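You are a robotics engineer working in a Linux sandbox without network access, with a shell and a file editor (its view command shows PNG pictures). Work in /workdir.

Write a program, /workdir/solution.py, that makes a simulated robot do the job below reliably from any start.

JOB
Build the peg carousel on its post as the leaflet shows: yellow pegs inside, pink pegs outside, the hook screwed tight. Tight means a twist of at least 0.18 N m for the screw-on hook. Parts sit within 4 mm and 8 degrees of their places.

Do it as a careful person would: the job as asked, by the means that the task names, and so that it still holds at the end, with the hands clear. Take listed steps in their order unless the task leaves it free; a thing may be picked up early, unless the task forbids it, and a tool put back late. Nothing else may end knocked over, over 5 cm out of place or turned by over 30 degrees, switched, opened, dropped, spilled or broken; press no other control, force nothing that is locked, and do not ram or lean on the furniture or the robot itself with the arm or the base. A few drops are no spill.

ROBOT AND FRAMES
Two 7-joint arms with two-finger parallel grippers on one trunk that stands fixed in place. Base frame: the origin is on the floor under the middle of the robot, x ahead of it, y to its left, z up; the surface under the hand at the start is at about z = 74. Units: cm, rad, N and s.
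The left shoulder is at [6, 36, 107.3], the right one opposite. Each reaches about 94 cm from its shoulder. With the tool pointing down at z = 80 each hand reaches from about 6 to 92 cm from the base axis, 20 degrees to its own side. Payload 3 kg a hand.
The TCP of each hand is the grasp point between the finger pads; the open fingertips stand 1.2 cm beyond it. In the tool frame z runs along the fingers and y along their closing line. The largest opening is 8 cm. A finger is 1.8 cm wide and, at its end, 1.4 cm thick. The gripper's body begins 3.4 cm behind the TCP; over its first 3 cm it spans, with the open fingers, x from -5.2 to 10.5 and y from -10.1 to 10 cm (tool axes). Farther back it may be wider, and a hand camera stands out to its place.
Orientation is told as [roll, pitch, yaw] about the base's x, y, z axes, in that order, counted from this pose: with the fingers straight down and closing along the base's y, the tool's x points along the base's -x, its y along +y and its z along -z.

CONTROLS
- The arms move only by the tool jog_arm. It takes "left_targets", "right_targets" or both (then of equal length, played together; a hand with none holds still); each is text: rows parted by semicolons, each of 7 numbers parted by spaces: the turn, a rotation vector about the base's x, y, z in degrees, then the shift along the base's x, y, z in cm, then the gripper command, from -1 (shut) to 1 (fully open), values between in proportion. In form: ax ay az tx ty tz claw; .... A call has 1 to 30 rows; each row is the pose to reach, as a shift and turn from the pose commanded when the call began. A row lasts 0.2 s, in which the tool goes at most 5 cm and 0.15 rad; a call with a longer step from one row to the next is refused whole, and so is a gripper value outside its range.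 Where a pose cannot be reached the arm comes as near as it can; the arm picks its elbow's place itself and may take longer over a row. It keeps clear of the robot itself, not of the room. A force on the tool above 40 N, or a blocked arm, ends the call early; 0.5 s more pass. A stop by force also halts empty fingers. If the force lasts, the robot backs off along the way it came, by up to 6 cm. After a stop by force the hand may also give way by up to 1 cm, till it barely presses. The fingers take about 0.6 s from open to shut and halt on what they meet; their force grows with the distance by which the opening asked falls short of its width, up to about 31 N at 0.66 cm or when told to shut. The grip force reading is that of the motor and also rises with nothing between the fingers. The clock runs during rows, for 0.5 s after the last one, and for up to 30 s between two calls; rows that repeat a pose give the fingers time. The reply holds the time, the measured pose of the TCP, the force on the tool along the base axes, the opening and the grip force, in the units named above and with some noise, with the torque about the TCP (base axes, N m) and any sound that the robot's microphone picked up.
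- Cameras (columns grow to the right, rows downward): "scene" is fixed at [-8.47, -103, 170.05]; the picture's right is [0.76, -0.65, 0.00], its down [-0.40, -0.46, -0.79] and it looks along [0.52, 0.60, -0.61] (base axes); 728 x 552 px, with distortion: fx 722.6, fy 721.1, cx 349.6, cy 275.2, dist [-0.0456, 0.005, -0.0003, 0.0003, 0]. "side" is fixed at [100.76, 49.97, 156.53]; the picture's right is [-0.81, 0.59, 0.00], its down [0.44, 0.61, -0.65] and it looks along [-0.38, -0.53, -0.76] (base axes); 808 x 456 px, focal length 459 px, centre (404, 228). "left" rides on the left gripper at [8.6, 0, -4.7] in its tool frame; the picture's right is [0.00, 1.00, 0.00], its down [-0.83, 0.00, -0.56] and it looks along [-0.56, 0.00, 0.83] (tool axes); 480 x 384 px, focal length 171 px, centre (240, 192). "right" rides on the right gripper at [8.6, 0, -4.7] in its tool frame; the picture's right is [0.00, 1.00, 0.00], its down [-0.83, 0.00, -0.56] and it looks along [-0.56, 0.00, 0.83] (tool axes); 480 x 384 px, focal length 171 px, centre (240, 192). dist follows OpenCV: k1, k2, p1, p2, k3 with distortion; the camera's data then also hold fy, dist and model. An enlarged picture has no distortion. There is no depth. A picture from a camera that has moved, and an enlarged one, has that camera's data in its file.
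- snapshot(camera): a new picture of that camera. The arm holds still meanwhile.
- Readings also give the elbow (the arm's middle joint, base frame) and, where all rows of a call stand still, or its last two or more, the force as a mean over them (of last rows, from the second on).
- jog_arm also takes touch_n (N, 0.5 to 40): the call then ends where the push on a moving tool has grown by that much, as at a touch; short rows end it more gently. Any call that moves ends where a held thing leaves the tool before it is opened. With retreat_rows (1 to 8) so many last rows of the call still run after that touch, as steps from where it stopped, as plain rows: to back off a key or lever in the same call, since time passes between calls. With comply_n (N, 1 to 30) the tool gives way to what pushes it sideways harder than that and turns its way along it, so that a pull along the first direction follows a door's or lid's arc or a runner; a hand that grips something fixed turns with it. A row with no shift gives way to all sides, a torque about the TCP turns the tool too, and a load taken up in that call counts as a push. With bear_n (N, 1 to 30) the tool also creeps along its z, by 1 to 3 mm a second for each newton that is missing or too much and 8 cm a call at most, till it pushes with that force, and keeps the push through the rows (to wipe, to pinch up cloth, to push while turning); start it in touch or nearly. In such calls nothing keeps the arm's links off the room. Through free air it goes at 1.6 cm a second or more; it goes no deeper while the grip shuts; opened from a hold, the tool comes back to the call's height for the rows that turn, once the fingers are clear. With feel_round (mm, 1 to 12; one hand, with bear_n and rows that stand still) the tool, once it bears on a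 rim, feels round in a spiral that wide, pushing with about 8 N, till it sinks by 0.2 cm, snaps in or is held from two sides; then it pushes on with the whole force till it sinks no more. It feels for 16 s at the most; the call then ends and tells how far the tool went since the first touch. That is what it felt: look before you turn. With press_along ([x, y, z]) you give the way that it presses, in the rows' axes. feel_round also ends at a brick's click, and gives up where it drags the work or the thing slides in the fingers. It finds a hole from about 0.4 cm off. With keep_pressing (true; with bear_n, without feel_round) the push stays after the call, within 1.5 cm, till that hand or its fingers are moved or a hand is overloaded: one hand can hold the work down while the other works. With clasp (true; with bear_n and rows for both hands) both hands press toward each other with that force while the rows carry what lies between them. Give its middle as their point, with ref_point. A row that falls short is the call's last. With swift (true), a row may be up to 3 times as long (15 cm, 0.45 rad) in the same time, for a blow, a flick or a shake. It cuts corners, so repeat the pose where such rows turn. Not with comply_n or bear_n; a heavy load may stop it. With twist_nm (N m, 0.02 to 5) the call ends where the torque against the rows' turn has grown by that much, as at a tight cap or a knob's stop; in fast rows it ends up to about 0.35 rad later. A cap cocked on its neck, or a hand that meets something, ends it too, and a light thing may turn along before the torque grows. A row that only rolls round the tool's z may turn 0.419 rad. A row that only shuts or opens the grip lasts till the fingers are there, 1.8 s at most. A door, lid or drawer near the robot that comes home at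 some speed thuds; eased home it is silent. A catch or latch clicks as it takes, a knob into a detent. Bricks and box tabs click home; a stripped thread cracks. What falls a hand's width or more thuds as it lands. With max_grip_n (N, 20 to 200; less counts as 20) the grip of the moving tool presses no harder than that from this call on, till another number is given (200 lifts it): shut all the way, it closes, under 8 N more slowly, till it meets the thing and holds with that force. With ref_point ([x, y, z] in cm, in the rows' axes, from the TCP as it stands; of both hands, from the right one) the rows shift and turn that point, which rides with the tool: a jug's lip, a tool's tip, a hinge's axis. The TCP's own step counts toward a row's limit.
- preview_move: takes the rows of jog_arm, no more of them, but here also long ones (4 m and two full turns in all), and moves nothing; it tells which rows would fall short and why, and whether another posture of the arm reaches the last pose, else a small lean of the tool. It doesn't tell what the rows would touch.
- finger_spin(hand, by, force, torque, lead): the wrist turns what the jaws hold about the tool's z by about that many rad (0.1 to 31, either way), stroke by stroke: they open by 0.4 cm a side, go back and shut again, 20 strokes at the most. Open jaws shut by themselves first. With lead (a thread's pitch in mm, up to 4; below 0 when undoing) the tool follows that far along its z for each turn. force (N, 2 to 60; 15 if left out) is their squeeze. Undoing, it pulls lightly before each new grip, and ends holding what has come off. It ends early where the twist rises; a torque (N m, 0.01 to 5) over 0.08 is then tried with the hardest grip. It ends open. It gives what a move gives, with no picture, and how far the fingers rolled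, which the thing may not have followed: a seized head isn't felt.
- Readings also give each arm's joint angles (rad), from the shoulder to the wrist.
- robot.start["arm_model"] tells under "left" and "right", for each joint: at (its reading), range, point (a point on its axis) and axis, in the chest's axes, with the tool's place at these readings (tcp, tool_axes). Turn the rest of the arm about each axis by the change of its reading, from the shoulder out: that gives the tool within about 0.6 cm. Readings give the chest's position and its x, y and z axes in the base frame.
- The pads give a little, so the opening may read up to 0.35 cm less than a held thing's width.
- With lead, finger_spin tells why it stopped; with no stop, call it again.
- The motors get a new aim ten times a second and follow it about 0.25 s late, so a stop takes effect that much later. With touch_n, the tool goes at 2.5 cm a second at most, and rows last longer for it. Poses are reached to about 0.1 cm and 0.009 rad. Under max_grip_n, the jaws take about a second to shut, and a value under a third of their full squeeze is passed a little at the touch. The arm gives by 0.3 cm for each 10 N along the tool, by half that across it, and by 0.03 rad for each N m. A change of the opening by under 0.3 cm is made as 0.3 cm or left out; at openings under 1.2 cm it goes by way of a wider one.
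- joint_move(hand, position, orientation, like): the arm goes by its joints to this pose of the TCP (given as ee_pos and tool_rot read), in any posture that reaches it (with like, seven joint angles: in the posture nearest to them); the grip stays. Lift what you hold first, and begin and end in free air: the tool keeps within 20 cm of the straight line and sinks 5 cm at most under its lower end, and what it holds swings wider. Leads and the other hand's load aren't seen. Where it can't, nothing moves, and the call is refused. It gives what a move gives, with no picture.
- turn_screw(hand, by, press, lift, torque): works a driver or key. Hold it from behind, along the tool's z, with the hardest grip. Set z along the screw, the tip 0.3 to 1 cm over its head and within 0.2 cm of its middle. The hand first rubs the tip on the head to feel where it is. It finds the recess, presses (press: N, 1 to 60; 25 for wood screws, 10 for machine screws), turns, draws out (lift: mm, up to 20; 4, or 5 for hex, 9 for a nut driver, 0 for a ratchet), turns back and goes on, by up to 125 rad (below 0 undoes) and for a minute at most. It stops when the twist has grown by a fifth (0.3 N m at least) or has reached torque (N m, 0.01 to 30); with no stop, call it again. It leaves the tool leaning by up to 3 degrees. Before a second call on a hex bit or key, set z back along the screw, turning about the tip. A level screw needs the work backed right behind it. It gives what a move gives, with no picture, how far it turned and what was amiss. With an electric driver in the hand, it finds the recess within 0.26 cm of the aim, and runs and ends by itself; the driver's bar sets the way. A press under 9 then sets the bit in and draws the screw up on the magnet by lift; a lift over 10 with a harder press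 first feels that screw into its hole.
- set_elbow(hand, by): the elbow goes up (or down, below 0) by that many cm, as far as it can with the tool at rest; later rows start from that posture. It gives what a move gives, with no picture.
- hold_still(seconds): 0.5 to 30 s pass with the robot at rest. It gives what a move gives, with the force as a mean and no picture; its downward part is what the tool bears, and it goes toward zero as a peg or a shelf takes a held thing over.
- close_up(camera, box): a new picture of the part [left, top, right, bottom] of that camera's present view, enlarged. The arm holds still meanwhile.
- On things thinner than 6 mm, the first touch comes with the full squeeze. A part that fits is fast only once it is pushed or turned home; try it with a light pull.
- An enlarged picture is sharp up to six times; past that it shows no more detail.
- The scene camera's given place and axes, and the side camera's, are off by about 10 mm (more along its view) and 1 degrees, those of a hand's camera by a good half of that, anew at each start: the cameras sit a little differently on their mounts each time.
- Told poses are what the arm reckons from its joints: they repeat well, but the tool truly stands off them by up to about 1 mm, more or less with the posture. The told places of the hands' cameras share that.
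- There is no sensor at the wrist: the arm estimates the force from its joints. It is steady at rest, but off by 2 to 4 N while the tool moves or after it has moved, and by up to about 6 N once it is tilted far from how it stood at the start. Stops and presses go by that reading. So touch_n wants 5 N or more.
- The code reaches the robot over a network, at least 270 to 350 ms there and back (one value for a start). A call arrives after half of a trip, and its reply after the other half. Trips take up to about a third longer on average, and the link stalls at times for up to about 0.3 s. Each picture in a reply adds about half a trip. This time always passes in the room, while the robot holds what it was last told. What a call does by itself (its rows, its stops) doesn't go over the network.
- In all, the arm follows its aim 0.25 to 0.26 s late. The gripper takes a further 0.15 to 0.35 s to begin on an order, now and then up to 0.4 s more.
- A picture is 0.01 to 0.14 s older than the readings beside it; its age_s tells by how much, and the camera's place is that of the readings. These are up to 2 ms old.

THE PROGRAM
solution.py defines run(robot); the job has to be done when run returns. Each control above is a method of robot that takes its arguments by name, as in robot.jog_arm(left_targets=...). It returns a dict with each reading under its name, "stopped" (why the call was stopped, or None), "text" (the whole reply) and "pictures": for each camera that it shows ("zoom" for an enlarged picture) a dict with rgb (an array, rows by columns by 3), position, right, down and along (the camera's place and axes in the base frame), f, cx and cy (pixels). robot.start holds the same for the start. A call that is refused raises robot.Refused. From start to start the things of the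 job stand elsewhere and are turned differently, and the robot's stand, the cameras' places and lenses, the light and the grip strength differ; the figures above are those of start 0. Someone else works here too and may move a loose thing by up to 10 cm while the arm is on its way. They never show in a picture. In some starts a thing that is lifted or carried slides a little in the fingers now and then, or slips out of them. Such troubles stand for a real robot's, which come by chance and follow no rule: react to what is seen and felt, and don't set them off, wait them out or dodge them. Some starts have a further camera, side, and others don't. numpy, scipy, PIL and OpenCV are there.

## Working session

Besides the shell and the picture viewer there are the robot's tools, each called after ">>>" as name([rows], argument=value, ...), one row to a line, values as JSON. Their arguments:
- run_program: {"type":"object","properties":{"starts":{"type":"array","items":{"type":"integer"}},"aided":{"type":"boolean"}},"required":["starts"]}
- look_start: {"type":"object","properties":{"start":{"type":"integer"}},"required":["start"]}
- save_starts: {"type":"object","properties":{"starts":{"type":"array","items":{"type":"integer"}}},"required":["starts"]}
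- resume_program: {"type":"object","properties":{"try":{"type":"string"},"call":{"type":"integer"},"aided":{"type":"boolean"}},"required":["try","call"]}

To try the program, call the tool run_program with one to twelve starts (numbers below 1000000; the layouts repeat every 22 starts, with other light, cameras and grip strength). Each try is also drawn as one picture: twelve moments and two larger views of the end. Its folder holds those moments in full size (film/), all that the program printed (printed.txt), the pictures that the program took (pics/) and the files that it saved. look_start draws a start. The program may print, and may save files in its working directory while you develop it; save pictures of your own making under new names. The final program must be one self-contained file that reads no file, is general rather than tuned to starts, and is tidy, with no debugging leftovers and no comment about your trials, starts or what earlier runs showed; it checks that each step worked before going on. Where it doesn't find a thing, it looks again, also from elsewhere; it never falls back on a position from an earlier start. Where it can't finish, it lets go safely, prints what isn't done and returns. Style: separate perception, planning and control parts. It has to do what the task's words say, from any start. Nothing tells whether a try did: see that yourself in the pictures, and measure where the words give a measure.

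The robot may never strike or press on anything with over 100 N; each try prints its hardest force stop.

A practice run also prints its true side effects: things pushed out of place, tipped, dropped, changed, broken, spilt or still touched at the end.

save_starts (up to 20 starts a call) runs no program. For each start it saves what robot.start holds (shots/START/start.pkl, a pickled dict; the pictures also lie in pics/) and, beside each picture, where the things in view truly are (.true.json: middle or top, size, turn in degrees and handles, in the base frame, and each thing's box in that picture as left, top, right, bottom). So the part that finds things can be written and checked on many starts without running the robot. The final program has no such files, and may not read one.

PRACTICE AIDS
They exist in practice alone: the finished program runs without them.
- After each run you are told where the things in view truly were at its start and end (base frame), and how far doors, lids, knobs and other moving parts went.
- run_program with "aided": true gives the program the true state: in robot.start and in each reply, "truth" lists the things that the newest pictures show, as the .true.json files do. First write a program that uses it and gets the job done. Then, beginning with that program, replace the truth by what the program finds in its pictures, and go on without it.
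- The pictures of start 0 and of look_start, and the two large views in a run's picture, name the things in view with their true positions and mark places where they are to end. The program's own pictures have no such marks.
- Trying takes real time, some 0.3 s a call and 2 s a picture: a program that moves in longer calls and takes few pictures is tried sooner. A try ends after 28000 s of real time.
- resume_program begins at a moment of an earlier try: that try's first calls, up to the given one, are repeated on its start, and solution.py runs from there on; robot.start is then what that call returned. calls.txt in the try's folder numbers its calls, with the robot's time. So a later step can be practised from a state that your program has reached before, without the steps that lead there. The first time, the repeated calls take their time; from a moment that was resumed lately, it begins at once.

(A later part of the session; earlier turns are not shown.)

```bash
cd /workdir && cat src/g_plan.py
```

```text
# ======================================================================================================================
# Planning, part 3: how each part gets from where it lies to its place
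# ======================================================================================================================

@dataclass(eq=False)
class Site:
    """A place to grip a part. The jaws close along a given line of the part, or else along any line across its z.
    The fingertips go no more than `sink` below it. Where it `aligns`, jaws that come askew turn the part straight."""
    point: tuple
    width: float
    cost: float
    closing: np.ndarray = None
    sink: float = 0.6
    aligns: bool = False


HOOK_TOP = HOOK_RING_MIDDLE + HOOK_RING_RADIUS
SITES = {
    PEG: [Site((0, 0, -2.75), 1.56, 0.0), Site((0, 0, -3.1), 1.56, 0.15, aligns=True), Site((0, 0, -0.6), 2.2, 0.1),
          Site((0, 0, -4.3), 1.1, 0.35, aligns=True), Site((0, 0, -PEG_LENGTH / 2), PEG_LENGTH, 0.8, Z)],
    ARM: [*(Site((x, 0, 0.6), ARM_WIDTH, cost, Y, aligns=x < 9)
            for x, cost in ((4, 0.0), (5.5, 0.1), (7.5, 0.3), (9.5, 0.5), (11.4, 0.8))),
          *(Site((x, 0, 0.6), ARM_THICKNESS, 0.2, Z, 1.2) for x in (3.2, 8, 11.4)),
          Site((0, 0, 1.9), 1.86, 0.5, Y, 1.2), Site((0, 0, 2.1), 2.05, 0.7, X)],
    HUB: [Site((0, 0, 6.6), 1.6, 0.0, sink=0.55), Site((0, 0, 1.1), 3.7, 0.2, sink=1.5)],
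    HOOK: [Site((0, 0, 1.9), 3.0, 0.0, sink=1.5), Site((0, 0, HOOK_TOP - 0.25), 2 * HOOK_WIRE, 0.2, Y, 1.5),
           Site((0, 0, 0.25), 5.8, 0.5, sink=1.5), Site((0, 0, 3.5), 2 * HOOK_WIRE, 0.5, Y, 1.5)],
}
GRADES, AWKWARD, HIDDEN = (-1, 0.3, 0.7, 1.3, 9), 2.3, 0.35
FINISHED_CAROUSEL = Shape([lathe([(7.0, 16.5), (14.5, 16.5)], 16)], spacing=0.8)
HOVER, LET_GO, STAND_OFF, LIFT = 1.5, 1.4, 6.0, Z * 7
STROKE, SCREW_OPENING, STRADDLE_OPENING, TIGHT = np.pi, 6.5, 5.5, 0.31


@dataclass
class Grip:
    """A tool pose at a part, which takes up `span` between the open jaws, and lies at `rest` once they are shut."""
    site: Site
    tool: np.ndarray
    rest: np.ndarray
    span: float
    cost: float


@dataclass
class Hold:
    """A part in a hand; `grip` is the tool's pose in the part's frame."""
    hand: str
    part: Thing
    site: Site
    grip: np.ndarray
    unsure: bool = False

    @property
    def load(self):
        """Points on the part, in the tool's frame."""
        return apply(inverse(self.grip), self.part.shape.rough_skin)

    @property
    def endways(self):
        """Whether the part's z runs along the fingers."""
        return self.grip[2, 2] < -0.95


@dataclass
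class Pick:
    """A tool pose at a part on the table, with the jaws' opening and the shift by which the hand comes and goes."""
    hold: Hold
    tool: np.ndarray
    opening: float
    way: np.ndarray
    cost: float

    @property
    def hover(self):
        return shifted(self.tool, self.way)


@dataclass
class Push:
    """A shove for a part: from a tool pose by `stroke`; the hand comes and goes along `way`."""
    hand: str
    part: Thing
    tool: np.ndarray
    stroke: np.ndarray
    way: np.ndarray
    cost: float


@dataclass
class Seat:
    """A free place on a carrier, in its frame, and the tool's pose once the part is in it."""
    carrier: Thing
    place: np.ndarray
    tool: np.ndarray
    cost: float


def closing_lines(site, at, headings):
    """The lines along which the jaws may close on a site of a part at that pose, each with a cost."""
    axis = at[:3, 2]
    if site.closing is not None:
        line = at[:3, :3] @ site.closing
        return [(unit(line * (1, 1, abs(line[2]) > 0.25)), 0.0)] if abs(line[2]) < 0.6 else []
    if abs(axis[2]) > 0.95:
        return [(at[:3, :3] @ heading(angle), 0.0) for angle in headings]
    return [(rot(axis * roll) @ unit(np.cross(axis, Z)), 2 * abs(roll)) for roll in (0, -0.17, 0.17)]


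def grips_on(shape, at, floor, headings=all_round(12, 0.5), sites=None):
    """Ways to grip a part at that pose with the fingertips over a floor, the plainest first."""
    grips = []
    for site in sites or SITES[shape]:
        point = apply(at, site.point)
        lowest_tip = max(floor + 0.15, point[2] - site.sink)
        for (line, cost), side in itertools.product(closing_lines(site, at, headings), (1, -1)):
            y = side * line
            for pitch in np.radians(range(-60, 61, 15)):
                z = rot(y * pitch) @ unit(y * y[2] - Z)
                tool = pose(point, np.column_stack([np.cross(y, z), y, z]))
                rise = max(0, lowest_tip + fingertip_depth(tool[None], site.width + 1.2)[0] - point[2])
                if FINGER_REACH * np.cos(pitch) + 0.8 * abs(np.sin(pitch)) - rise > 0.25:
                    grips.append(Grip(site, shifted(tool, Z * rise), at, site.width,
                                      site.cost + cost + 0.3 * abs(pitch) + 0.8 * pitch ** 2))
    if grips:
        tools, widths = np.array([grip.tool for grip in grips]), [grip.span for grip in grips]
        grips = itertools.compress(grips, finger_clearance(tools, widths, apply(at, shape.skin)) > -0.25)
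    return sorted(grips, key=lambda grip: grip.cost)


def skewed_grips(part):
    """Grips on a part that lies flat, with the jaws askew to it."""
    grips, skin = [], part.skin()
    flat = skin[:, 2].max() < TABLE + (2.5 if part.shape is PEG else ARM_SOCKET_TOP + 0.3)
    for site, skew in itertools.product(SITES[part.shape], (-0.75, -0.5, -0.25, 0.25, 0.5, 0.75)):
        if flat and site.aligns:
            rest = twisted(part.at, np.r_[0, 0, 0, Z * skew], apply(part.at, site.point))
            for grip in grips_on(part.shape, rest, TABLE, sites=[site]):
                x, y, z = np.abs(apply(inverse(grip.tool), skin)).T
                grip.span, grip.cost = 2 * y[(x < 1.2) & (z < 3.4)].max(), grip.cost + GRADES[3] + abs(skew)
                grips += [grip] * int(grip.span < MAX_OPENING - 0.8 and abs(grip.tool[2, 1]) < 0.1)
    return grips


def along(tools, ways, shares):
    """Each tool pose at these shares of its way, as one list."""
    out = np.repeat(tools, len(shares), axis=0)
    out[:, :3, 3] += (np.broadcast_to(ways, (len(tools), 3))[:, None] * np.reshape(shares, (-1, 1))).reshape(-1, 3)
    return out


def least(values, count):
    """The least of each run of values, where they make up `count` equal runs."""
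    return values.reshape(count, -1).min(1)


def finger_skin(opening):
    one = FINGER.skin + Y * opening / 2
    return np.vstack([one, one * (1, -1, 1)])


def beside(hold, others):
    """Those of the (cost, hold) options in which a second hand can come to the part and the first hand leave it."""
    if not others or hold.site.width + LET_GO > MAX_OPENING:
        return []
    tools = np.array([inverse(hold.grip) @ other.grip for _, other in others])
    widths = np.array([other.site.width for _, other in others])
    giver = np.vstack([GRIPPER_BODY.rough_skin, finger_skin(hold.site.width), finger_skin(hold.site.width + LET_GO)])
    body, tips = np.full((2, len(tools)), np.inf)
    for share, coming in itertools.product((0, 0.15, 0.3, 0.6, 1), (False, True)):
        good = np.flatnonzero((body > 0.9) & (tips > 0.25))
        if len(good):
            passing = along(tools[good], STAND_OFF * (-tools[good, :3, 2] if coming else Z), [share])
            body[good] = np.minimum(body[good], body_clearance(passing, giver))
            tips[good] = np.minimum(tips[good], finger_clearance(passing, widths[good] + LET_GO * coming, giver))
    tightness = 0.4 * np.maximum(2.5 - body, 0) + np.maximum(0.6 - tips, 0) + 0.05 * (1 - np.abs(tools[:, 1, 1]))
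    good = np.flatnonzero((body > 0.9) & (tips > 0.25))
    return sorted(((others[k][0] + tightness[k], others[k][1]) for k in good), key=lambda option: option[0])


def all_spins(options, count):
    """The (cost, hold) options, those on a round site at so many turns about it."""
    return [(cost, Hold(hold.hand, hold.part, hold.site, turn(Z * spin) @ hold.grip))
            for cost, hold in options for spin in (all_round(count) if hold.site.closing is None else [0])]


class Pusher:
    """What a hand shoves with: its shut fingers, or the blade of a peg that it holds by the head."""

    def __init__(self, hand, hold=None):
        self.hand, self.hold = hand, hold
        self.opening, self.radius = (hold.site.width, 0.6) if hold else (0.0, 1.45)
        self.points = apply(inverse(hold.grip), PEG.skin[::12]) if hold else finger_skin(0)[::4]
        self.tip = apply(inverse(hold.grip), Z * (0.6 - PEG_LENGTH)) if hold else Z * 0.7

    def turns(self, yaw):
        """Tool poses with the tip just over the table at the origin, each with a cost."""
        leans = [np.zeros(3), *(lean * heading(yaw + way) for lean in (0.1, 0.22, 0.4, 0.6, 0.8, 1.0) for way in all_round(8))]
        tools = np.array([turn(lean) @ downward((0, 0, 0), yaw + spin) @ pose(-self.tip) for lean in leans for spin in all_round(8)])
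        tools[:, 2, 3] += TABLE + 0.25 - lowest(tools, self.points)
        return tools, 0.6 * np.linalg.norm(leans, axis=1).repeat(8)


class Planner:
    """Plans among some things as they stand now. The hand that isn't working is taken to be parked."""

    def __init__(self, rig, scene, mishaps, things=None):
        self.rig, self.scene, self.chains, self.mishaps = rig, scene, rig.chains, mishaps
        self.things = scene.obstacles() if things is None else things
        self.wall = scene.table.high[0] + 1 if scene.table else 200.0
        self.memory = {}

    def among(self, things):
        return Planner(self.rig, self.scene, self.mishaps, things)

    def remembered(self, key, work):
        if key not in self.memory:
            self.memory[key] = work()
        return self.memory[key]

    def room(self, hand, *without):
        def work():
            chain, other = self.chains[OTHER[hand]], Thing("gripper", gripper_shape(MAX_OPENING), PARKED[OTHER[hand]])
            things = [thing for thing in self.things if thing not in without]
            return Room([other, *things], self.wall, chain.skin(chain.best_postures(other.at)[0]))

        return self.remembered((hand, *(thing for thing in without if thing in self.things)), work)

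    def route(self, hand, target, opening, hold, height):
        """From where the hand is now, past the other arm as that stands now. A load stays over the table if it can."""
        rig, other = self.rig, OTHER[hand]
        things, load = [*self.things, rig.gripper(other)], None
        if hold and hold.hand == hand:
            load = hold.load
        elif hold:
            things.append(hold.part.moved(rig.tool(other) @ inverse(hold.grip)))
        room = Room(things, self.wall, self.chains[other].skin(rig.joints(other)))
        routes = Router(self.chains[hand], room, opening, load, height).routes(rig.tool(hand), rig.joints(hand), target)
        first = next(routes, None)
        if first is None or load is None:
            return first
        return next((route for route in itertools.chain([first], routes) if self.keeps_over_table(route.path)), first)

    def keeps_over_table(self, path):
        margins = self.scene.table.margin(path[:, :3, 3])
        return margins.min() > min(margins[0], margins[-1], 8) - 2

    def within_reach(self, hand, tools):
        """Whether the arm is long enough to put its wrist behind each tool pose."""
        return np.linalg.norm(tools[:, :3, 3] - 20.7 * tools[:, :3, 2] - self.chains[hand].points[0], axis=1) < 81

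    def strain(self, hand, tools, ways, room):
        """How awkward it is for the arm to be at each tool pose and a way off it; infinite where it can't be."""
        chain = self.chains[hand]
        costs = np.full(len(tools), np.inf)
        ways = np.broadcast_to(ways, (len(tools), 3))
        index = np.flatnonzero(self.within_reach(hand, tools))
        if len(index):
            postures, cost = chain.best_postures(tools[index])
            lifted, reached = chain.solve(along(tools[index], ways[index], [1]), postures)
            free = np.minimum(room.for_arm(chain, postures), room.for_arm(chain, lifted)) > 0.7
            costs[index] = np.where(reached & free, np.maximum(cost, chain.strain(lifted)[0]), np.inf)
        for failed in (tool for which, tool in self.mishaps if which == hand):
            off = failed[:3, 3] - tools[:, :3, 3]
            off -= ways * np.clip((off * ways).sum(1) / (ways ** 2).sum(1), 0, 1)[:, None]
            far, alike = np.linalg.norm(off, axis=1), np.abs(tools - failed)[:, :3, :3].max((1, 2)) < 0.2
            costs += 0.35 * (far < 4) + 1.0 * (far < 1.5) * alike
        return costs

    # Looking

    def lookout(self, hands, places, weights, earlier, hold):
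        """A hand, and a pose from which it sees much of these places, turned unlike the earlier poses.
        A hand that holds a part does the looking itself, from low over the table."""
        tools, gains = lookouts(self.scene.table, self.things, places, weights)
        for tool in earlier:
            gains = gains * np.minimum(0.1 + (1 - tools[:, :3, 1] @ tool[:3, 1]), 1)
        if hold:
            hands, safe = [hold.hand], (self.scene.table.margin(tools[:, :3, 3]) > 10) & (tools[:, 2, 3] < TABLE + 22)
            gains = gains * (0.05 + safe)
        options = []
        for hand in hands:
            reach = np.linalg.norm(tools[:, :2, 3] - self.chains[hand].points[0, :2], axis=1)
            index = np.argsort(-gains * (reach < 78) * (reach > 25))[:150]
            index = index[self.room(hand).for_travel(tools[index], MAX_OPENING, hold and hold.load) > 2.5]
            merits = gains[index] / (1 + self.strain(hand, tools[index], Z, self.room(hand)))
            options += [(merit, hand, tools[k]) for merit, k in zip(merits, index) if merit > 0]
        return max(options, key=lambda option: option[0])[1:] if options else None

    # Picking

    def lifts_freely(self, part, at, way):
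        """Whether the part can leave a pose along a way without catching on what it doesn't stand in already."""
        lifted = part.moved(at)
        for other in near(part, self.things, 2 + np.linalg.norm(way)):
            points = other.skin()
            points = points[np.linalg.norm(points - lifted.middle - way / 2, axis=1)
                            < part.shape.radius + np.linalg.norm(way) / 2]
            if len(points) and not self.scene.stands_in(part, other):
                gaps = [lifted.distance(points - share * way).min() for share in np.linspace(0, 1, 12)]
                if gaps[0] > -0.35 and min(gaps) < min(gaps[0], 0) - 0.25:
                    return False
        return True

    def access(self, hand, part, grips, ways):
        """For each grip, the best opening for coming in along its way, and a cost for how tight that is."""
        room, count = self.room(hand, part), len(grips)
        tools, spans = np.array([grip.tool for grip in grips]), np.array([grip.span for grip in grips])
        passing = along(tools, ways, (0, 0.12, 0.3, 0.55, 1))
< truncated lines 312-518 >
..._body(tools, False) > 2.5, 0, np.inf)
        for each in (hold, other):
            free = np.flatnonzero(np.isfinite(costs))
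            tools = ats[free] @ each.grip
            costs[free] += self.strain(each.hand, tools, -STAND_OFF * tools[:, :3, 2], room)
        return costs

    def handover(self, hold, options):
        """For one of the (cost, hold) options: the other hand's hold, and the part's pose at the meeting."""
        for _, other in options[:4]:
            cost, at = self.meeting(hold, other)
            if cost < 6:
                return other, at
        return None

    def cost_to_mount(self, hold, handovers=1):
        """Directly, or else with up to so many handovers."""
        if self.seats(hold):
            return self.seats(hold)[0].cost
        extra = 0.0 if hold.part.shape.rolls else 2.0
        options = (handovers > 0 and self.takeovers(hold)) or (handovers > 1 and self.relays(hold))
        return options[0][0] + extra if options else np.inf

    def pick_to_mount(self, parts):
        """A pick of one of the parts from which it can be mounted, with as few handovers as may be."""
        picks = (self.best_pick(parts, lambda hold: self.cost_to_mount(hold, handovers))
                 for handovers in range(parts[0].shape.rolls, 3))
        return next(filter(None, picks), None)

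    # Moving things aside

    def when_finished(self, things):
        """A planner for these things with the whole carousel standing among them."""
        fixed = [thing for thing in things if thing.state != "mounted"]
        return self.among([*fixed, Thing("carousel", FINISHED_CAROUSEL, self.scene.the("post").at)])

    def easy_picks(self, part):
        return (pick for grade in (0, 1) for pick in self.graded_picks(part, grade) if pick.way[2] == LIFT[2] and pick.cost < 1.6)

    def off_post(self, part):
        return np.linalg.norm((part.skin() - self.scene.the("post").middle)[:, :2], axis=1).min()

    def would_be_trapped(self):
        """The loose parts that the finished carousel would keep the hands from."""
        parts = self.scene.loose_parts()
        later = self.when_finished([thing for thing in self.things if thing not in parts])
        return [part for part in sorted(parts, key=self.off_post) if part.shape is not HUB
                and (self.off_post(part) < 15 or self.off_post(part) < 27 and not any(later.easy_picks(part)))]

    def cost_to_lay(self, hold):
        """A small cost for the hand that the part is best not left with."""
        return 0.5 * (hold.hand != ("left" if hold.part.shape.rolls else "right"))

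    def blocker(self, parts):
        """A pick of a loose part that keeps the hands from one of these."""
        for part in parts:
            gaps = {other: other.distance(part.skin()).min() for other in near(part, self.scene.loose_parts(), 10)}
            close = [other for other in sorted(gaps, key=gaps.get) if gaps[other] < (10 if other.middle[2] > TABLE + 2 else 3.5)]
            for count in range(1, len(close) + 1):
                freed = self.among([thing for thing in self.things if thing not in close[:count]]).best_pick([part])
                if freed and freed.cost < AWKWARD:
                    pick = self.best_pick([other for other in close[count - 1::-1] if len(other.lay_at) < 4])
                    if pick:
                        return pick
                    break
        return None

    def effort(self, hand, places):
        """A cost for how far out or close in these places are for a hand."""
        far = np.linalg.norm((places - self.chains[hand].points[0])[..., :2], axis=-1)
        return np.maximum(far - 64, 0) ** 2 / 200 + np.maximum(34 - far, 0) ** 2 / 50

    def confinement(self, places, round_post=27):
        """A cost for how near these places are to tall things, to the post and to the table's edge."""
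        tall = np.min([thing.distance(places) for thing in self.things if thing.middle[2] > TABLE + 2.2], axis=0)
        off_post = np.linalg.norm((places - self.scene.the("post").middle)[:, :2], axis=1)
        return (0.1 * np.maximum(10 - tall, 0) + 0.05 * np.maximum(round_post - off_post, 0)
                + 0.05 * np.maximum(12 - self.scene.table.margin(places), 0))

    def laying(self, hold):
        """A pose to let go of the part in, on the table at the origin, in which the hand stands most upright."""
        kind = kinds()[hold.part.kind]
        if kind.shape is PEG:
            slants = [(twisted(kind.usual[0], np.r_[0, 0, 0, Y * tilt], Z * TABLE), cost)
                      for tilt, cost in ((0, 0), (0.25, 0.06), (-0.25, 0.06), (0.5, 0.17), (-0.5, 0.17))]
            options = [(shifted(at, Z * (TABLE - lowest(at[None], PEG.corners)[0])) @ turn(Z * spin), cost)
                       for at, cost in slants for spin in all_round(24)]
        else:
            options = [(rest, cost) for rests, cost in ((kind.usual, 0), (kind.rare, 0.4)) for rest in rests]
        return min(options, key=lambda option: (option[0] @ hold.grip)[2, 2] + option[1])[0]

    def takers(self, part):
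        """For each hand, the share of the free places that a part of this kind can get to once that hand picks it up."""
        counts = {}
        for hand in HANDS:
            mounter = OTHER[hand] if part.shape.rolls else hand
            if self.scene.free_places(part.kind):
                counts[hand] = max((len(self.seats(hold)) for _, hold in self.mounting_holds(mounter, part)), default=0)
            else:
                counts[hand] = np.linalg.norm(self.chains[mounter].points[0] - self.scene.the("post").middle) ** -3
        return {hand: count / max(*counts.values(), 1e-9) for hand, count in counts.items()}

    def spot(self, hold):
        """A pick in reverse: where to lay the part so that it is out of the way and easy to go on with."""
        hand, part, scene = hold.hand, hold.part, self.scene
        places = scene.open_places(2.5, 4) + Z * (TABLE + 1)
        places = places[self.effort(hand, places) < 1.7]
        later = np.min([self.effort(each, places) + 2 * (1 - share) for each, share in self.takers(part).items()], axis=0)
        costs = 0.5 * self.effort(hand, places) + np.minimum(later, 3) + self.confinement(places)
        costs += 0.008 * np.linalg.norm(places - self.rig.tool(hand)[:3, 3], axis=1)
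        costs += sum(np.linalg.norm(places - before, axis=1) < 7 for before in part.lay_at)
        turns = np.array([turn(Z * yaw) for yaw in all_round(12)]) @ self.laying(hold)
        outlines = places[:, None, None] * (1, 1, 0) + np.array([apply(at, part.shape.core[:10]) for at in turns])
        free = self.room(hand).tree.query(outlines, distance_upper_bound=5)[0].min(2)
        off_post = np.linalg.norm((outlines - scene.the("post").middle)[..., :2], axis=3).min(2)
        costs = costs[:, None] + 0.3 * np.maximum(4 - free, 0)
        costs[(free < 1.6) | (off_post < 17.5) | (scene.table.margin(outlines).min(2) < 2.5)] = np.inf
        fallback = None
        for _ in range(16 if turns[0, 2, :3] @ hold.grip[:3, 2] < -0.4 else 0):
            best = costs.min(1).argmin()
            ats = [shifted(at, places[best] * (1, 1, 0)) for at in turns]
            for lay in self.lays(hold, ats, costs[best] - costs.min())[:3] if np.isfinite(costs.min()) else ():
                fallback = fallback or lay
                if self.can_go_on(part.moved(lay.tool @ inverse(hold.grip))):
                    return lay
            costs[np.linalg.norm(places - places[best], axis=1) < 5] += 0.7
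        return fallback

    def lays(self, hold, ats, costs):
        """The ways to lay the part down at these poses, the best first."""
        tools, room = np.array(ats) @ hold.grip, self.room(hold.hand)
        opening = min(hold.site.width + LET_GO, MAX_OPENING)
        tools[:, 2, 3] = np.maximum(tools[:, 2, 3] + 0.05, TABLE + 0.15 + fingertip_depth(tools, opening))
        body = least(room.for_body(along(tools, LIFT, (0, 0.3, 1))), len(tools))
        fingers = finger_clearance(tools, opening, room.fine)
        costs = costs + self.strain(hold.hand, tools, LIFT, room)
        costs += 0.3 * np.maximum(2.5 - body, 0) + 0.5 * np.maximum(1.5 - fingers, 0)
        return [Pick(hold, tools[k], opening, LIFT, costs[k]) for k in np.argsort(costs)
                if costs[k] < 3.5 and min(body[k], fingers[k]) > 0.6]

    def can_go_on(self, part):
        """Whether a part that lies so can be mounted, or, before its turn, be picked up beside the finished carousel."""
        if self.scene.free_places(part.kind):
            return self.best_pick([part], self.cost_to_mount, (0, 1)) is not None
        later, takers = self.remembered("later", lambda: self.when_finished(self.things)), self.takers(part)
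        return any(takers[pick.hold.hand] > 0.5 for pick in later.easy_picks(part))

    # Pushing

    def stuck_parts(self):
        """The loose parts that no hand could pick up well, even with the others out of the way."""
        def work():
            bare = self.among([thing for thing in self.things if thing not in parts])
            picks = {part: bare.best_pick([part]) for part in parts}
            return [part for part, pick in picks.items() if pick is None or pick.cost > AWKWARD]

        parts = self.scene.loose_parts()
        return self.remembered("stuck", work)

    def exposure(self, place):
        """A cost for how hard a part is to get at there."""
        round_post = 27 if self.scene.of("hub", "mounted") else 0
        return 2 * self.confinement(place[None], round_post)[0] + min(self.effort(hand, place) for hand in HANDS)

    def strokes(self, part):
        """Shifts that would take the part farther into the open, past the fixed things, each with a cost."""
        core, loose = apply(part.at, part.shape.core), self.scene.loose_parts()
        fixed = [thing for thing in near(part, self.things, 20) if thing not in loose]
        touching = min([0.3, *(thing.distance(core).min() for thing in fixed)])
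        for angle, length in itertools.product(yaw_of(self.scene.the("rack").at) + all_round(16), (4, 8, 13, 19)):
            stroke = length * heading(angle)
            swept = np.vstack([core + share * stroke for share in np.linspace(0, 1, length)])
            cost = self.exposure(part.middle + stroke)
            if (cost < self.exposure(part.middle) + 0.2 and self.scene.table.margin(part.middle + stroke) > 9
                    and all(thing.distance(swept).min() > touching - 0.2 for thing in fixed)):
                shoved = sum(other.distance(swept).min() < 0.5 for other in near(part, loose, length))
                yield cost + 0.03 * length + 0.4 * shoved, stroke

    def shoves(self, part, radius):
        """Lines for a pusher of that radius, each as a cost, a start behind the part and a stroke; the best first."""
        low = part.skin()[part.skin()[:, 2] < TABLE + 2.4] - part.middle
        options = []
        for cost, stroke in self.remembered((part, "strokes"), lambda: list(self.strokes(part))):
            ahead, aside, lines = unit(stroke), np.cross(Z, unit(stroke)), []
            for offset in np.arange(-3, 3.1, 0.3):
                off_line = np.abs(low @ aside - offset)
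                if (off_line < 0.3).any():
                    back = (low[off_line < radius + 0.35] @ ahead).min() - radius - 0.55
                    run_up = (low[off_line < 0.65 * radius] @ ahead).min() - 0.7 * radius - back
                    start = (part.middle + back * ahead + offset * aside) * (1, 1, 0)
                    if self.room("left").fine_tree.query(start + Z * (TABLE + 0.8))[0] > 0.6 * radius + 0.3:
                        lines.append((cost + 0.5 * abs(offset) + 0.15 * run_up, start, stroke + run_up * ahead))
            options += sorted(lines, key=lambda line: line[0])[:2]
        return sorted(options, key=lambda option: option[0])

    def push(self, parts, pushers):
        """A way to shove one of the parts, which can't be gripped, out into the open."""
        for part in parts:
            best = None
            for cost, start, stroke in self.shoves(part, pushers[0].radius)[:40]:
                if best and best.cost < cost + 0.7:
                    break
                pushes = [push for pusher in pushers for push in self.pushes(pusher, part, start, stroke, cost)]
                best = min([*pushes, *[best] * bool(best)], key=lambda push: push.cost, default=None)
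            if best:
                return best
        return None

    def pushes(self, pusher, part, start, stroke, cost):
        """The turns in which a hand can set the pusher down at a place and take it along a stroke."""
        hand = pusher.hand
        room, fixed = self.room(hand), self.room(hand, *self.scene.loose_parts())
        tools, costs = self.remembered(pusher, lambda: pusher.turns(yaw_of(self.scene.the("rack").at)))
        tools = along(tools, start, [1])
        ways = np.where(tools[:, 2, 2:3] < -0.7, LIFT, -12 * tools[:, :3, 2])
        index = np.flatnonzero(self.within_reach(hand, tools) & self.within_reach(hand, along(tools, stroke, [1])))
        for ahead, up in ((0, 0), (1, 0), (0.5, 0), (0.25, 0), (0.75, 0), *itertools.product((0, 1), (0.15, 0.4, 1))):
            for free in (lambda at: (fixed if ahead else room).for_load(at, pusher.points, True) > 0.2,
                         lambda at: room.for_body(at) > 0.5,
                         lambda at: finger_clearance(at, pusher.opening, fixed.fine) > 0.2):
                if len(index):
                    index = index[free(along(tools[index], ahead * stroke + up * ways[index], [1]))]
        index = index[np.argsort(costs[index])[:60]]
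        ends = [self.strain(hand, along(tools[index], stroke, [ahead]), ways[index], room) for ahead in (0, 1)]
        return [Push(hand, part, tools[k], stroke, ways[k], cost + costs[k] + strain)
                for k, strain in zip(index, np.maximum(*ends)) if strain < 3]

    def head_hold(self, hand, peg):
        grip = grips_on(PEG, np.eye(4), -PEG_HEAD, [np.pi / 2])[0]
        return Hold(hand, peg, grip.site, grip.tool)

    def head_takeovers(self, hold):
        """Holds in which the other hand can take a peg out of this one to shove with it."""
        return beside(hold, all_spins([(0.0, self.head_hold(OTHER[hold.hand], hold.part))], 24))

    def borrowing(self, parts, pegs):
        """A pick of one of the pegs with which, perhaps after a handover, a hand can shove one of the parts."""
        def onward(hold):
            hand = hold.hand if hold.endways else OTHER[hold.hand]
            push = self.remembered(("shove", hand), lambda: self.push(parts, [Pusher(hand, self.head_hold(hand, hold.part))]))
            options = push and ([(-1.0, hold)] if hold.endways else self.head_takeovers(hold))
            return push.cost + options[0][0] + 1 if options else np.inf

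        return self.best_pick([peg for peg in pegs if peg not in parts], onward, (0, 1))
```

```bash
cd /workdir && sed -n 305,522p src/g_plan.py
```

```text
        return True

    def access(self, hand, part, grips, ways):
        """For each grip, the best opening for coming in along its way, and a cost for how tight that is."""
        room, count = self.room(hand, part), len(grips)
        tools, spans = np.array([grip.tool for grip in grips]), np.array([grip.span for grip in grips])
        passing = along(tools, ways, (0, 0.12, 0.3, 0.55, 1))
        body = least(np.minimum(room.for_body(passing), body_clearance(passing, part.skin()) + 0.4), count)
        plays = np.minimum(np.array([[0.9], [0.55], [0.3]]), (MAX_OPENING - spans) / 2)
        above = along(tools, ways, (0.1, 0.2, 0.3, 0.42, 0.55))
        fingers = np.array([least(np.minimum(finger_clearance(passing, openings, room.fine),
                                             finger_clearance(above, openings, part.skin()) + 0.1), count)
                            for openings in np.repeat(spans + 2 * plays, 5, axis=1)]).clip(None, plays)
        best = fingers.argmax(0), np.arange(count)
        shut = finger_clearance(tools, [grip.site.width for grip in grips], room.fine)
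        free = (body > 0.45) & (fingers[best] > 0.15) & (shut > -0.05)
        tightness = 0.4 * np.maximum(1.5 - body, 0) + 1.2 * np.maximum(0.55 - fingers[best], 0)
        return spans + 2 * plays[best], np.where(free, tightness, np.inf)

    def can_leave(self, part, grip, way):
        """Whether the part is free to turn straight in the jaws, and then to go along the way."""
        def work():
            swept = np.vstack([apply(blend(part.at, grip.rest, share), part.shape.core) for share in (0.5, 1)])
            others = [other for other in near(part, self.things, 6) if grip.rest is not part.at]
            turns = all(other.distance(swept).min() > 0.15 for other in others)
            return turns and self.lifts_freely(part, grip.rest, way)

        return self.remembered((part, *grip.rest.round(2).ravel(), *way.round()), work)

    def hidden(self, part, tool):
        """The share of a loose part that other things hide from the camera of a hand at that pose."""
        others = [other for other in near(part, self.things, 10) if not self.scene.stands_in(part, other)]
        return 1 - clear_sight((tool @ CAMERA_MOUNT)[:3, 3], apply(part.at, part.shape.core[:16]), others).mean()

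    def picks(self, part, grips, hands=HANDS):
        """Those of the grips that a hand can take the part by, the best first."""
        options = [(grip.cost, grip, LIFT) for grip in grips]
        options += [(grip.cost + 0.2, grip, -grip.tool[:3, 2] * (12 if grip.tool[2, 2] > -0.9 else 7)) for grip in grips
                    if grip.tool[2, 2] > (-0.98 if part.shape is HOOK else -0.9)]
        picks = []
        for hand in hands if options else ():
            costs, chosen, ways = (np.array(column) for column in zip(*options))
            tools, room = np.array([grip.tool for grip in chosen]), self.room(hand, part)
            index = np.flatnonzero(room.for_body(tools) > 0.45)
            costs[index] += self.strain(hand, tools[index], ways[index], room)
            index = [k for k in index if costs[k] < 5 and self.can_leave(part, chosen[k], ways[k])]
            for k, opening, tightness in zip(index, *self.access(hand, part, chosen[index], ways[index])) if index else ():
                if np.isfinite(tightness):
                    hold = Hold(hand, part, chosen[k].site, inverse(chosen[k].rest) @ tools[k])
                    cost = costs[k] + tightness + 0.4 * self.hidden(part, shifted(tools[k], ways[k]))
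                    picks.append(Pick(hold, tools[k], opening, ways[k], cost))
        return sorted(picks, key=lambda pick: pick.cost)

    def grips(self, part, skewed):
        return self.remembered((part, "grips", skewed), lambda: grips_on(part.shape, part.at, TABLE)
                               + (skewed_grips(part) if skewed else []))

    def graded_picks(self, part, grade):
        """The picks by grips from the plainest (grade 0) to the most awkward (3)."""
        low, high = GRADES[grade:grade + 2]
        return self.remembered((part, "picks", grade), lambda: self.picks(
            part, [grip for grip in self.grips(part, grade == 3) if low < grip.cost <= high]))

    def repick(self, pick):
        """The like pick once the part has been seen anew."""
        part = pick.hold.part
        skewed = gap(pick.tool @ inverse(pick.hold.grip), part.at)[1] > 0.15
        grips = [grip for grip in self.grips(part, skewed)
                 if grip.site is pick.hold.site and gap(grip.tool, pick.tool)[1] < 0.35]
        picks = self.picks(part, grips, [pick.hold.hand])
        return min(picks, key=lambda like: like.cost + 2 * gap(like.tool, pick.tool)[1], default=None)

    def best_pick(self, parts, onward=lambda hold: 0, grades=range(4)):
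        """A good pick of one of the parts, counting in the cost of going on with it."""
        best, least_cost = None, np.inf
        for grade, part in itertools.product(grades, parts):
            if least_cost < 0.9 + 0.6 * grade:
                break
            for pick in self.graded_picks(part, grade)[:12]:
                cost = pick.cost + onward(pick.hold) if pick.cost < least_cost else np.inf
                if cost < least_cost:
                    best, least_cost = pick, cost
        return best

    # Mounting

    def seats(self, hold):
        """For each free place that the hand can put the part in as it holds it, the best way; the easiest first."""
        def work():
            options = [(carrier, place @ turn(Z * spin), k) for k, (carrier, place) in enumerate(self.scene.free_places(hold.part.kind))
                       for spin in fitting.spins]
            tools = np.array([carrier.at @ place @ hold.grip for carrier, place, _ in options])
            passing = along(tools, Z * (fitting.entry + HOVER), (0, 0.3, 1))
            body = least(room.for_body(passing), len(tools))
            fingers = finger_clearance(tools, hold.site.width + LET_GO, room.fine)
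            costs = np.where((body > 0.7) & (fingers > 0.05), 0.3 * np.maximum(2.2 - body, 0) + lean + blind, np.inf)
            free = np.isfinite(costs)
            costs[free] += self.strain(hold.hand, tools[free], Z * (fitting.entry + HOVER + 6), room)
            best = {}
            for k in np.argsort(costs)[:(costs < 4).sum()]:
                carrier, place, number = options[k]
                if number not in best and (hold.part.shape is not HOOK or self.can_screw(hold.hand, tools[k])):
                    best[number] = Seat(carrier, place, tools[k], costs[k])
            return list(best.values())

        fitting, room = FITTINGS[hold.part.kind], self.room(hold.hand, hold.part)
        lean = angle_between(hold.grip[:3, 2], -Z)
        blind = 0.6 * (hold.part.shape is ARM and hold.grip[0, 0] > 0.5)
        if lean > fitting.lean or not self.scene.free_places(hold.part.kind):
            return []
        return self.remembered((hold.hand, hold.part.kind, *hold.grip.round(1).ravel()), work)

    def easiest(self, tools, opening, part):
        """A hand, and the one of these poses at a mounted part that it gets to best from above."""
        options = []
        for hand in HANDS:
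            room = self.room(hand, part)
            free = tools[(room.for_body(tools) > 0.7) & (finger_clearance(tools, opening, room.fine) > -0.2)]
            costs = self.strain(hand, free, LIFT, room) + 20 * (1 + free[:, 2, 2])
            options += [(cost, hand, tool) for cost, tool in zip(costs, free) if np.isfinite(cost)]
        return min(options, key=lambda option: option[0])[1:] if options else None

    def press(self, part, goal):
        """A hand, and the pose in which its shut fingers are on top of the part once that is home."""
        top = apply(goal, Z * (part.shape.corners[:, 2].max() + FINGER_REACH))
        tools = [downward(top, yaw_of(goal) + yaw, pitch) for yaw in all_round(4) for pitch in (0, -0.2, 0.2)]
        return self.easiest(np.array(tools), 0, part)

    def straddle(self, arm):
        """A hand, and the pose in which its open fingers are on either side of an arm's end once that is straight."""
        straight = self.scene.true_place(arm)
        end = apply(straight, (ARM_HOLES["pink"], 0, ARM_THICKNESS))
        tools = [downward(end, yaw_of(straight) + yaw, pitch) for yaw in (0, np.pi) for pitch in np.linspace(-0.6, 0.6, 7)]
        return self.easiest(np.array(tools), STRADDLE_OPENING, arm)

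    def can_screw(self, hand, tool):
        """Whether the wrist has a whole stroke clockwise left, and a little more."""
        chain = self.chains[hand]
        stroke = [pose(tool[:3, 3], rot(-Z * angle) @ tool[:3, :3]) for angle in np.linspace(0, STROKE + 0.3, 12)]
        postures = chain.follow(chain.best_postures(tool)[0][0], stroke)
        return postures is not None and abs(np.ptp(postures[:, 6]) - STROKE - 0.3) < 0.4

    def screwing_grips(self, hook, hands=HANDS):
        """Hands and tool poses on the top of the mounted hook's ring, the easiest first."""
        top = self.scene.the("hub").at[:3, 3] * (1, 1, 0) + Z * (hook.at[2, 3] + HOOK_TOP - 0.4)
        tools = np.array([downward(top, yaw_of(hook.at) + angle) for angle in (0, np.pi)])
        options = [(cost, hand, tool) for hand in hands
                   for tool, cost in zip(tools, self.strain(hand, tools, Z * 6, self.room(hand, hook))) if np.isfinite(cost)]
        return [option[1:] for option in sorted(options, key=lambda option: option[0])]

    # Handing over

    def mounting_holds(self, hand, part):
        """Holds in which the hand could mount the part, with their costs."""
        def work():
            grips = grips_on(part.shape, np.eye(4), -PEG_HEAD if part.shape is PEG else -0.2, [np.pi / 2])
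            holds = [(grip.cost, Hold(hand, part, grip.site, grip.tool)) for grip in grips]
            return [(cost + self.seats(hold)[0].cost, hold) for cost, hold in holds if self.seats(hold)]

        return self.remembered((hand, part.kind), work)

    def takeovers(self, hold):
        """Holds in which the other hand can take the part out of this one and mount it, with their costs."""
        return self.remembered((hold.hand, hold.part.kind, "takeovers", *hold.grip.round(1).ravel()),
                               lambda: beside(hold, all_spins(self.mounting_holds(OTHER[hold.hand], hold.part), 24)))

    def side_takeovers(self, hold):
        """Holds in which the other hand can take the part out of this one as if it lay on the table."""
        rest = kinds()[hold.part.kind].usual[0]
        holds = [(grip.cost, Hold(OTHER[hold.hand], hold.part, grip.site, inverse(rest) @ grip.tool))
                 for grip in grips_on(hold.part.shape, rest, TABLE - 2) if grip.cost < 1]
        return beside(hold, all_spins(holds, 12))

    def relays(self, hold):
        """Such holds from which this hand can take the part back and mount it."""
        def work():
            options = self.side_takeovers(hold)[:40] if self.mounting_holds(hold.hand, hold.part) else []
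            good = ((cost + self.takeovers(other)[0][0], other) for cost, other in options if self.takeovers(other))
            return sorted(itertools.islice(good, 4), key=lambda option: option[0])

        return self.remembered((hold.hand, hold.part.kind, "relays", *hold.grip.round(1).ravel()), work)

    def meeting(self, hold, other):
        """A pose of the part, low over the table and away from its edges, at which both hands can be on it; and a cost."""
        sides = hold.grip[:3, 2] - other.grip[:3, 2]
        both = hold.grip[:3, 2] + other.grip[:3, 2] + 0.01 * hold.grip[:3, 0]
        middle = pose((hold.grip[:3, 3] + other.grip[:3, 3]) / 2, frame(sides, both))
        toward = -np.pi / 2 if hold.hand == "left" else np.pi / 2
        turns = np.array([pose(axes=frame(heading(toward + swing), -Z) @ rot(Z * tilt)) @ inverse(middle)
                          for swing in (0, -0.45, 0.45, -0.9, 0.9) for tilt in all_round(16)])
        turns = turns[np.maximum((turns @ hold.grip)[:, 2, 2], (turns @ other.grip)[:, 2, 2]) < 0.1 - 0.4 * np.linalg.norm(both)]
        places = self.scene.table.places(5, 6)
        places = places[np.abs(places[:, 1]) < 42]
        places = (places + Z * (TABLE + np.array([9, 13, 18, 24, 30]))[:, None, None]).reshape(-1, 3)
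        reach = np.max([np.linalg.norm(places - chain.points[0], axis=1) for chain in self.chains.values()], axis=0)
        off_post = np.linalg.norm((places - self.scene.the("post").middle)[:, :2], axis=1)
        risks = 0.03 * (places[:, 2] - TABLE) + 0.08 * np.maximum(18 - self.scene.table.margin(places), 0) + 0.4 * (off_post < 19)
        risks += 0.03 * np.maximum(reach - 75, 0)
        best = (np.inf, None)
        for batch in np.array_split(np.argsort(risks)[:(reach < 98).sum()], 16):
            if len(batch) and len(turns) and risks[batch[0]] + 0.5 < best[0]:
                ats = along(np.tile(turns, (len(batch), 1, 1)), np.repeat(places[batch], len(turns), axis=0), [1])
                costs = self.meeting_costs(hold, other, ats) + np.repeat(risks[batch], len(turns))
                best = min(best, (costs.min(), ats[costs.argmin()]), key=lambda option: option[0])
        return best

    def meeting_costs(self, hold, other, ats):
        room = Room(self.things, self.wall, np.empty((0, 3)))
        costs = np.where(room.for_load(ats, hold.part.shape.core) > 3, 0.0, np.inf)
        for each, share in itertools.product((hold, other), (0, 1)):
            free = np.flatnonzero(np.isfinite(costs))
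            if len(free):
                tools = ats[free] @ each.grip @ pose(-Z * STAND_OFF * share)
                costs[free] += np.where(room.for_body(tools, False) > 2.5, 0, np.inf)
        for each in (hold, other):
            free = np.flatnonzero(np.isfinite(costs))
            tools = ats[free] @ each.grip
            costs[free] += self.strain(each.hand, tools, -STAND_OFF * tools[:, :3, 2], room)
```

```bash
cd /workdir && cat src/j_job.py && cat dev/trap.py && cat dev/st.py
```

```text
# ======================================================================================================================
# The job
# ======================================================================================================================

class Job:
    """Does the leaflet's steps in their order, deciding each move from what is known just then."""
    STEPS = ("hub", "arm", "hook", "yellow peg", "pink peg")
    MOST_TROUBLES, MOST_MOVES, MOST_SHOVES = 15, 130, 20

    def __init__(self, robot):
        self.worker = Worker(robot)
        self.scene = self.worker.scene
        self.surveyed = self.tight = self.trued = self.checked = False
        self.purpose, self.given_up_on, self.shoves = "mount", [], 0

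    def left(self, kind):
        return kinds()[kind].count - len(self.scene.of(kind, "mounted"))

    def step(self):
        """The kind of part whose turn it is."""
        return next((kind for kind in self.STEPS if self.left(kind)), None)

    def undone(self):
        """What remains to be done, in words."""
        words = [f"{self.left(kind)} x {kind} to mount" for kind in self.STEPS if self.left(kind)]
        return words + ["the hook to screw tight"] * (not self.tight) + ["the last check"] * (not self.checked)

    def progress(self):
        return sum(thing.state == "mounted" for thing in self.scene.things) + self.surveyed + self.tight

    def do(self):
        """Goes on as long as there is progress to show for the moves made and the troubles met."""
        moves = troubles = farthest = 0
        while self.undone() and troubles < self.MOST_TROUBLES and moves < self.MOST_MOVES:
            try:
                self.next_move()
            except Exception as trouble:
                print(f"Trying again: {trouble}.")
                troubles += 1
            moves += 1
            if self.progress() > farthest:
                moves, troubles, self.shoves, farthest = 0, 0, 0, self.progress()
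                self.worker.mishaps, self.worker.safe_height = [], TABLE

    def next_move(self):
        worker, scene = self.worker, self.scene
        self.tight = self.tight and not self.left("hook")
        if not self.surveyed:
            worker.survey()
            self.surveyed = True
        elif worker.hold and self.purpose != "shove":
            self.go_on(worker.hold)
        elif scene.missing() not in ([], self.given_up_on):
            worker.search()
            self.given_up_on = scene.missing()
        elif worker.hold:
            self.shove_with(worker.hold)
        elif not self.left("hook") and not self.tight:
            worker.screw_hook()
            self.tight = True
        elif self.tight and not self.trued:
            self.trued = True
            worker.centre_hub()
        elif self.step():
            self.fetch(self.step())
        else:
            worker.true_up()
            self.checked = True

    def take(self, pick, purpose):
        """Makes the pick, if there is one, and tells whether there was."""
        if pick:
            self.purpose = purpose
            self.worker.pick(pick)
        return bool(pick)

    def borrow(self, plan):
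        """Makes sure of the stuck parts, or picks up a peg that would help to shove them. Tells whether it did either."""
        for part in plan.stuck_parts():
            if not part.sure and self.shoves < self.MOST_SHOVES:
                self.shoves += 1
                self.worker.look_again(part)
                return True
        pegs = [part for part in self.scene.loose_parts() + self.scene.of(self.step(), "mounted") if part.shape is PEG]
        pick = self.shoves < self.MOST_SHOVES and plan.stuck_parts() and plan.borrowing(plan.stuck_parts(), pegs)
        self.shoves += 2 * bool(pick)
        return self.take(pick, "shove")

    def shove(self, plan, parts, pushers):
        """Shoves one of the parts toward the open, if that can be done, and tells whether so."""
        push = self.shoves < self.MOST_SHOVES and plan.push(parts, pushers)
        if push:
            self.shoves += 1
            self.worker.push(push)
        return bool(push)

    def fetch(self, kind):
        """Picks up a part that the carousel would hem in, or else one to mount, or makes one of them free to pick up."""
        plan, parts = self.worker.planner(), self.scene.of(kind, "loose")
        if not parts:
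            self.given_up_on = []
            raise Trouble(f"no {kind} is in sight")
        parts.sort(key=lambda part: np.linalg.norm(part.middle - self.scene.the("post").middle))
        if kind in ("hub", "arm") and self.clear_ground(plan):
            return
        pick = plan.pick_to_mount(parts)
        if pick and pick.cost < AWKWARD:
            self.take(pick, "mount")
            return
        shift = plan.best_pick([part for part in parts if len(part.lay_at) < 4], plan.cost_to_lay)
        if not (self.take(shift if shift and shift.cost < AWKWARD else plan.blocker(parts), "shift")
                or self.borrow(plan) or self.take(pick, "mount") or self.take(shift, "shift")
                or self.shove(plan, parts, [Pusher(hand) for hand in HANDS])):
            self.worker.forget(parts[0])
            raise Trouble(f"no {kind} can be gripped")

    def clear_ground(self, plan):
        """Makes a move toward getting the parts out of tight places while there is room. Tells whether there was any."""
        parts, first = [part for part in plan.would_be_trapped() if len(part.lay_at) < 4], self.step() == "hub"
        pick = plan.best_pick(parts, plan.cost_to_lay)
        return (self.take(pick if pick and pick.cost < AWKWARD else plan.blocker(parts), "shift")
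                or first and self.borrow(plan) or self.take(pick, "shift")
                or first and self.shove(plan, plan.stuck_parts(), [Pusher(hand) for hand in HANDS]))

    def shove_with(self, hold):
        """Gets the borrowed peg held by its head, and shoves with it for as long as that is of use."""
        plan = self.worker.planner()
        handover = not (hold.endways or hold.unsure) and plan.handover(hold, plan.head_takeovers(hold))
        if handover:
            self.worker.hand_over(*handover)
        elif hold.unsure or not hold.endways or not self.shove(plan, plan.stuck_parts(), [Pusher(hold.hand, hold)]):
            self.purpose = "mount"

    def go_on(self, hold):
        """Mounts the held part, or hands it to the hand that can, or lays it where it is better placed."""
        worker, plan = self.worker, self.worker.planner()
        if self.purpose == "mount" and hold.part.kind == self.step() and not hold.unsure:
            if plan.seats(hold):
                return worker.mount(plan.seats(hold)[0])
            handover = plan.handover(hold, plan.takeovers(hold)) or plan.handover(hold, plan.relays(hold))
            if handover:
                return worker.hand_over(*handover)
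        lay = plan.spot(hold)
        if lay:
            return worker.put_down(lay)
        handover = plan.handover(hold, plan.side_takeovers(hold))
        if handover:
            return worker.hand_over(*handover)
        worker.lower_and_let_go()
        raise Trouble(f"there was no better place to put the {hold.part.kind} down")

    def wind_up(self):
        """Puts down what is held and takes both hands away."""
        worker = self.worker
        self.purpose = "mount" if self.purpose == "shove" else "shift"
        for attempt in range(6):
            try:
                if worker.hold and attempt < 3:
                    self.go_on(worker.hold)
                elif worker.hold:
                    worker.lower_and_let_go()
                else:
                    for hand in sorted(HANDS, key=lambda hand: -gap(worker.rig.tool(hand), PARKED[hand])[0]):
                        worker.park(hand)
                    return
            except Exception as trouble:
                print(f"While winding up: {trouble}.")


def run(robot):
    job = Job(robot)
    job.do()
    job.wind_up()
    print(f"Not done: {', '.join(job.undone())}." if job.undone() else "The carousel is built.")
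# dry run: one pink peg lies under the finished carousel; can the planner get it out?
import sys; ARGS=sys.argv[1:]
exec(open('/workdir/dev/st.py').read())
RUNS=['036_start44','036_start47','036_start52','036_start71','036_start86','035_start38','035_start41','035_start45']
def shoved(S,peg,tip,stroke,radius):
    n=int(np.linalg.norm(stroke)/0.1); fixed=[t for t in S.things if t.kind in('rack','post')]
    for k in range(n):
        p=(tip+stroke*(k+1)/n)[:2]; c=peg.middle[:2]; u=unit(peg.at[:2,2]); s=np.clip((p-c)@u,-2.9,2.6); d=c+s*u-p; pen=radius+0.75-np.linalg.norm(d)
        if pen>0:
            f=unit(unit(d)+0.3*unit(stroke[:2])); m=s*(u[0]*f[1]-u[1]*f[0]); lam=pen/(1+m*m/4)
            new=twisted(peg.at,np.r_[lam*f,0,0,0,lam*m/4],peg.middle)
            if min(t.distance(apply(new,PEG.core)).min() for t in fixed)<0.05: return
            peg.at=new
def case(seed,verbose=False):
    rng=np.random.default_rng(seed); run=RUNS[seed%len(RUNS)]; job=at(run); S=job.scene; post=S.the('post').middle
    peg=S.of('pink peg')[rng.integers(6)]; peg.state='loose'
    while True:
        r,b=np.sqrt(rng.uniform(5**2,19**2)),rng.uniform(-np.pi,np.pi)
        peg.at=turn(Z*rng.uniform(0,6.28))@kinds()['pink peg'].usual[0]; peg.at=shifted(peg.at,(post+r*heading(b)-peg.middle)*(1,1,0))
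        if min(t.distance(peg.skin()).min() for t in S.things if t is not peg)>0.1: break
    t0=time.time(); res='LOOP'; steps=''; donor=S.of('pink peg','mounted')[0]
    for k in range(12):
        p=job.worker.planner(); pick=p.best_pick([peg])
        if pick and pick.cost<AWKWARD: res='ok'; break
        pushers=[Pusher(h,p.head_hold(h,donor)) for h in HANDS]
        push=p.push([peg],pushers); pu=pushers[0]; steps+='p'*bool(push)
        if not push and pick: res='awk'; break
        if not push: pu=Pusher('left'); push=p.push([peg],[Pusher(h) for h in HANDS]); steps+='f'*bool(push)
        if not push: res='FAIL'; break
        job.worker.mishaps.append((push.hand,push.tool)); shoved(S,peg,apply(push.tool,pu.tip),push.stroke,pu.radius)
        if verbose: print('   ',brief(push),'->',peg.middle-post)
    d=peg.middle-post
    print(seed,run[4:],'post',post[:2].round().tolist(),'r%.0f b%.0f'%(r,np.degrees(b)),res,steps,'end r%.0f b%.0f'%(np.hypot(*d[:2]),np.degrees(np.arctan2(d[1],d[0]))),'%.0fs'%(time.time()-t0),flush=True)
    return job,peg
if __name__=='__main__' and ARGS:
    if ARGS[0]=='v':
        for s in ARGS[1:]: case(int(s),True)
    else:
        for s in range(int(ARGS[0]),int(ARGS[1]),int(ARGS[2])): case(s)
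import sys; _a=sys.argv; sys.argv=['x']
exec(open('/workdir/dev/why.py').read().split("if __name__=='__main__':\n    for n in map")[0]); sys.argv=_a
def at(run,call=None):
    """the job as it stood at a move boundary of a run"""
    ss=states(run); d=ss[-1] if call is None else [s for s in ss if s['call']==call][-1]
    job=Job(Fake(int(run.split('start')[1])%22)); thaw(job,d); job.worker.rig.reading=d['reading']; return job
def show(job,kinds_=None):
    for t in job.scene.things:
        if kinds_ is None or t.kind in kinds_: print(' ',t.kind,t.state,np.round(t.middle,2),'z-axis',np.round(t.at[:3,2],2),'yaw %.1f'%np.degrees(yaw_of(t.at)))
def pic(run,call,job,hand,opening=8.0):
    """the picture of that call as a View"""
    import glob,os,json
    d=glob.glob('/workdir/runs/%s*'%run)[0]
    calls=[int(l.split()[0]) for l in open(d+'/calls.txt') if l.split()[-1] in('snapshot','close_up')]
    files=sorted((f for f in glob.glob(d+'/pics/*.png') if not os.path.basename(f).startswith('000')),key=lambda f:int(os.path.basename(f).split('_')[0]))
    f=dict(zip(calls[len(calls)-len(files):],files))[call]
    p={k:np.array(v) if isinstance(v,list) else v for k,v in json.load(open(f[:-4]+'.json')).items()}; p['rgb']=cv2.imread(f)[...,::-1].copy()
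    v=View(p,job.worker.rig.cameras[hand],[])
    m=v.told@inverse(CAMERA_MOUNT); v.blockers=[Thing('gripper',gripper_shape(opening,False),m)]
    return v
```

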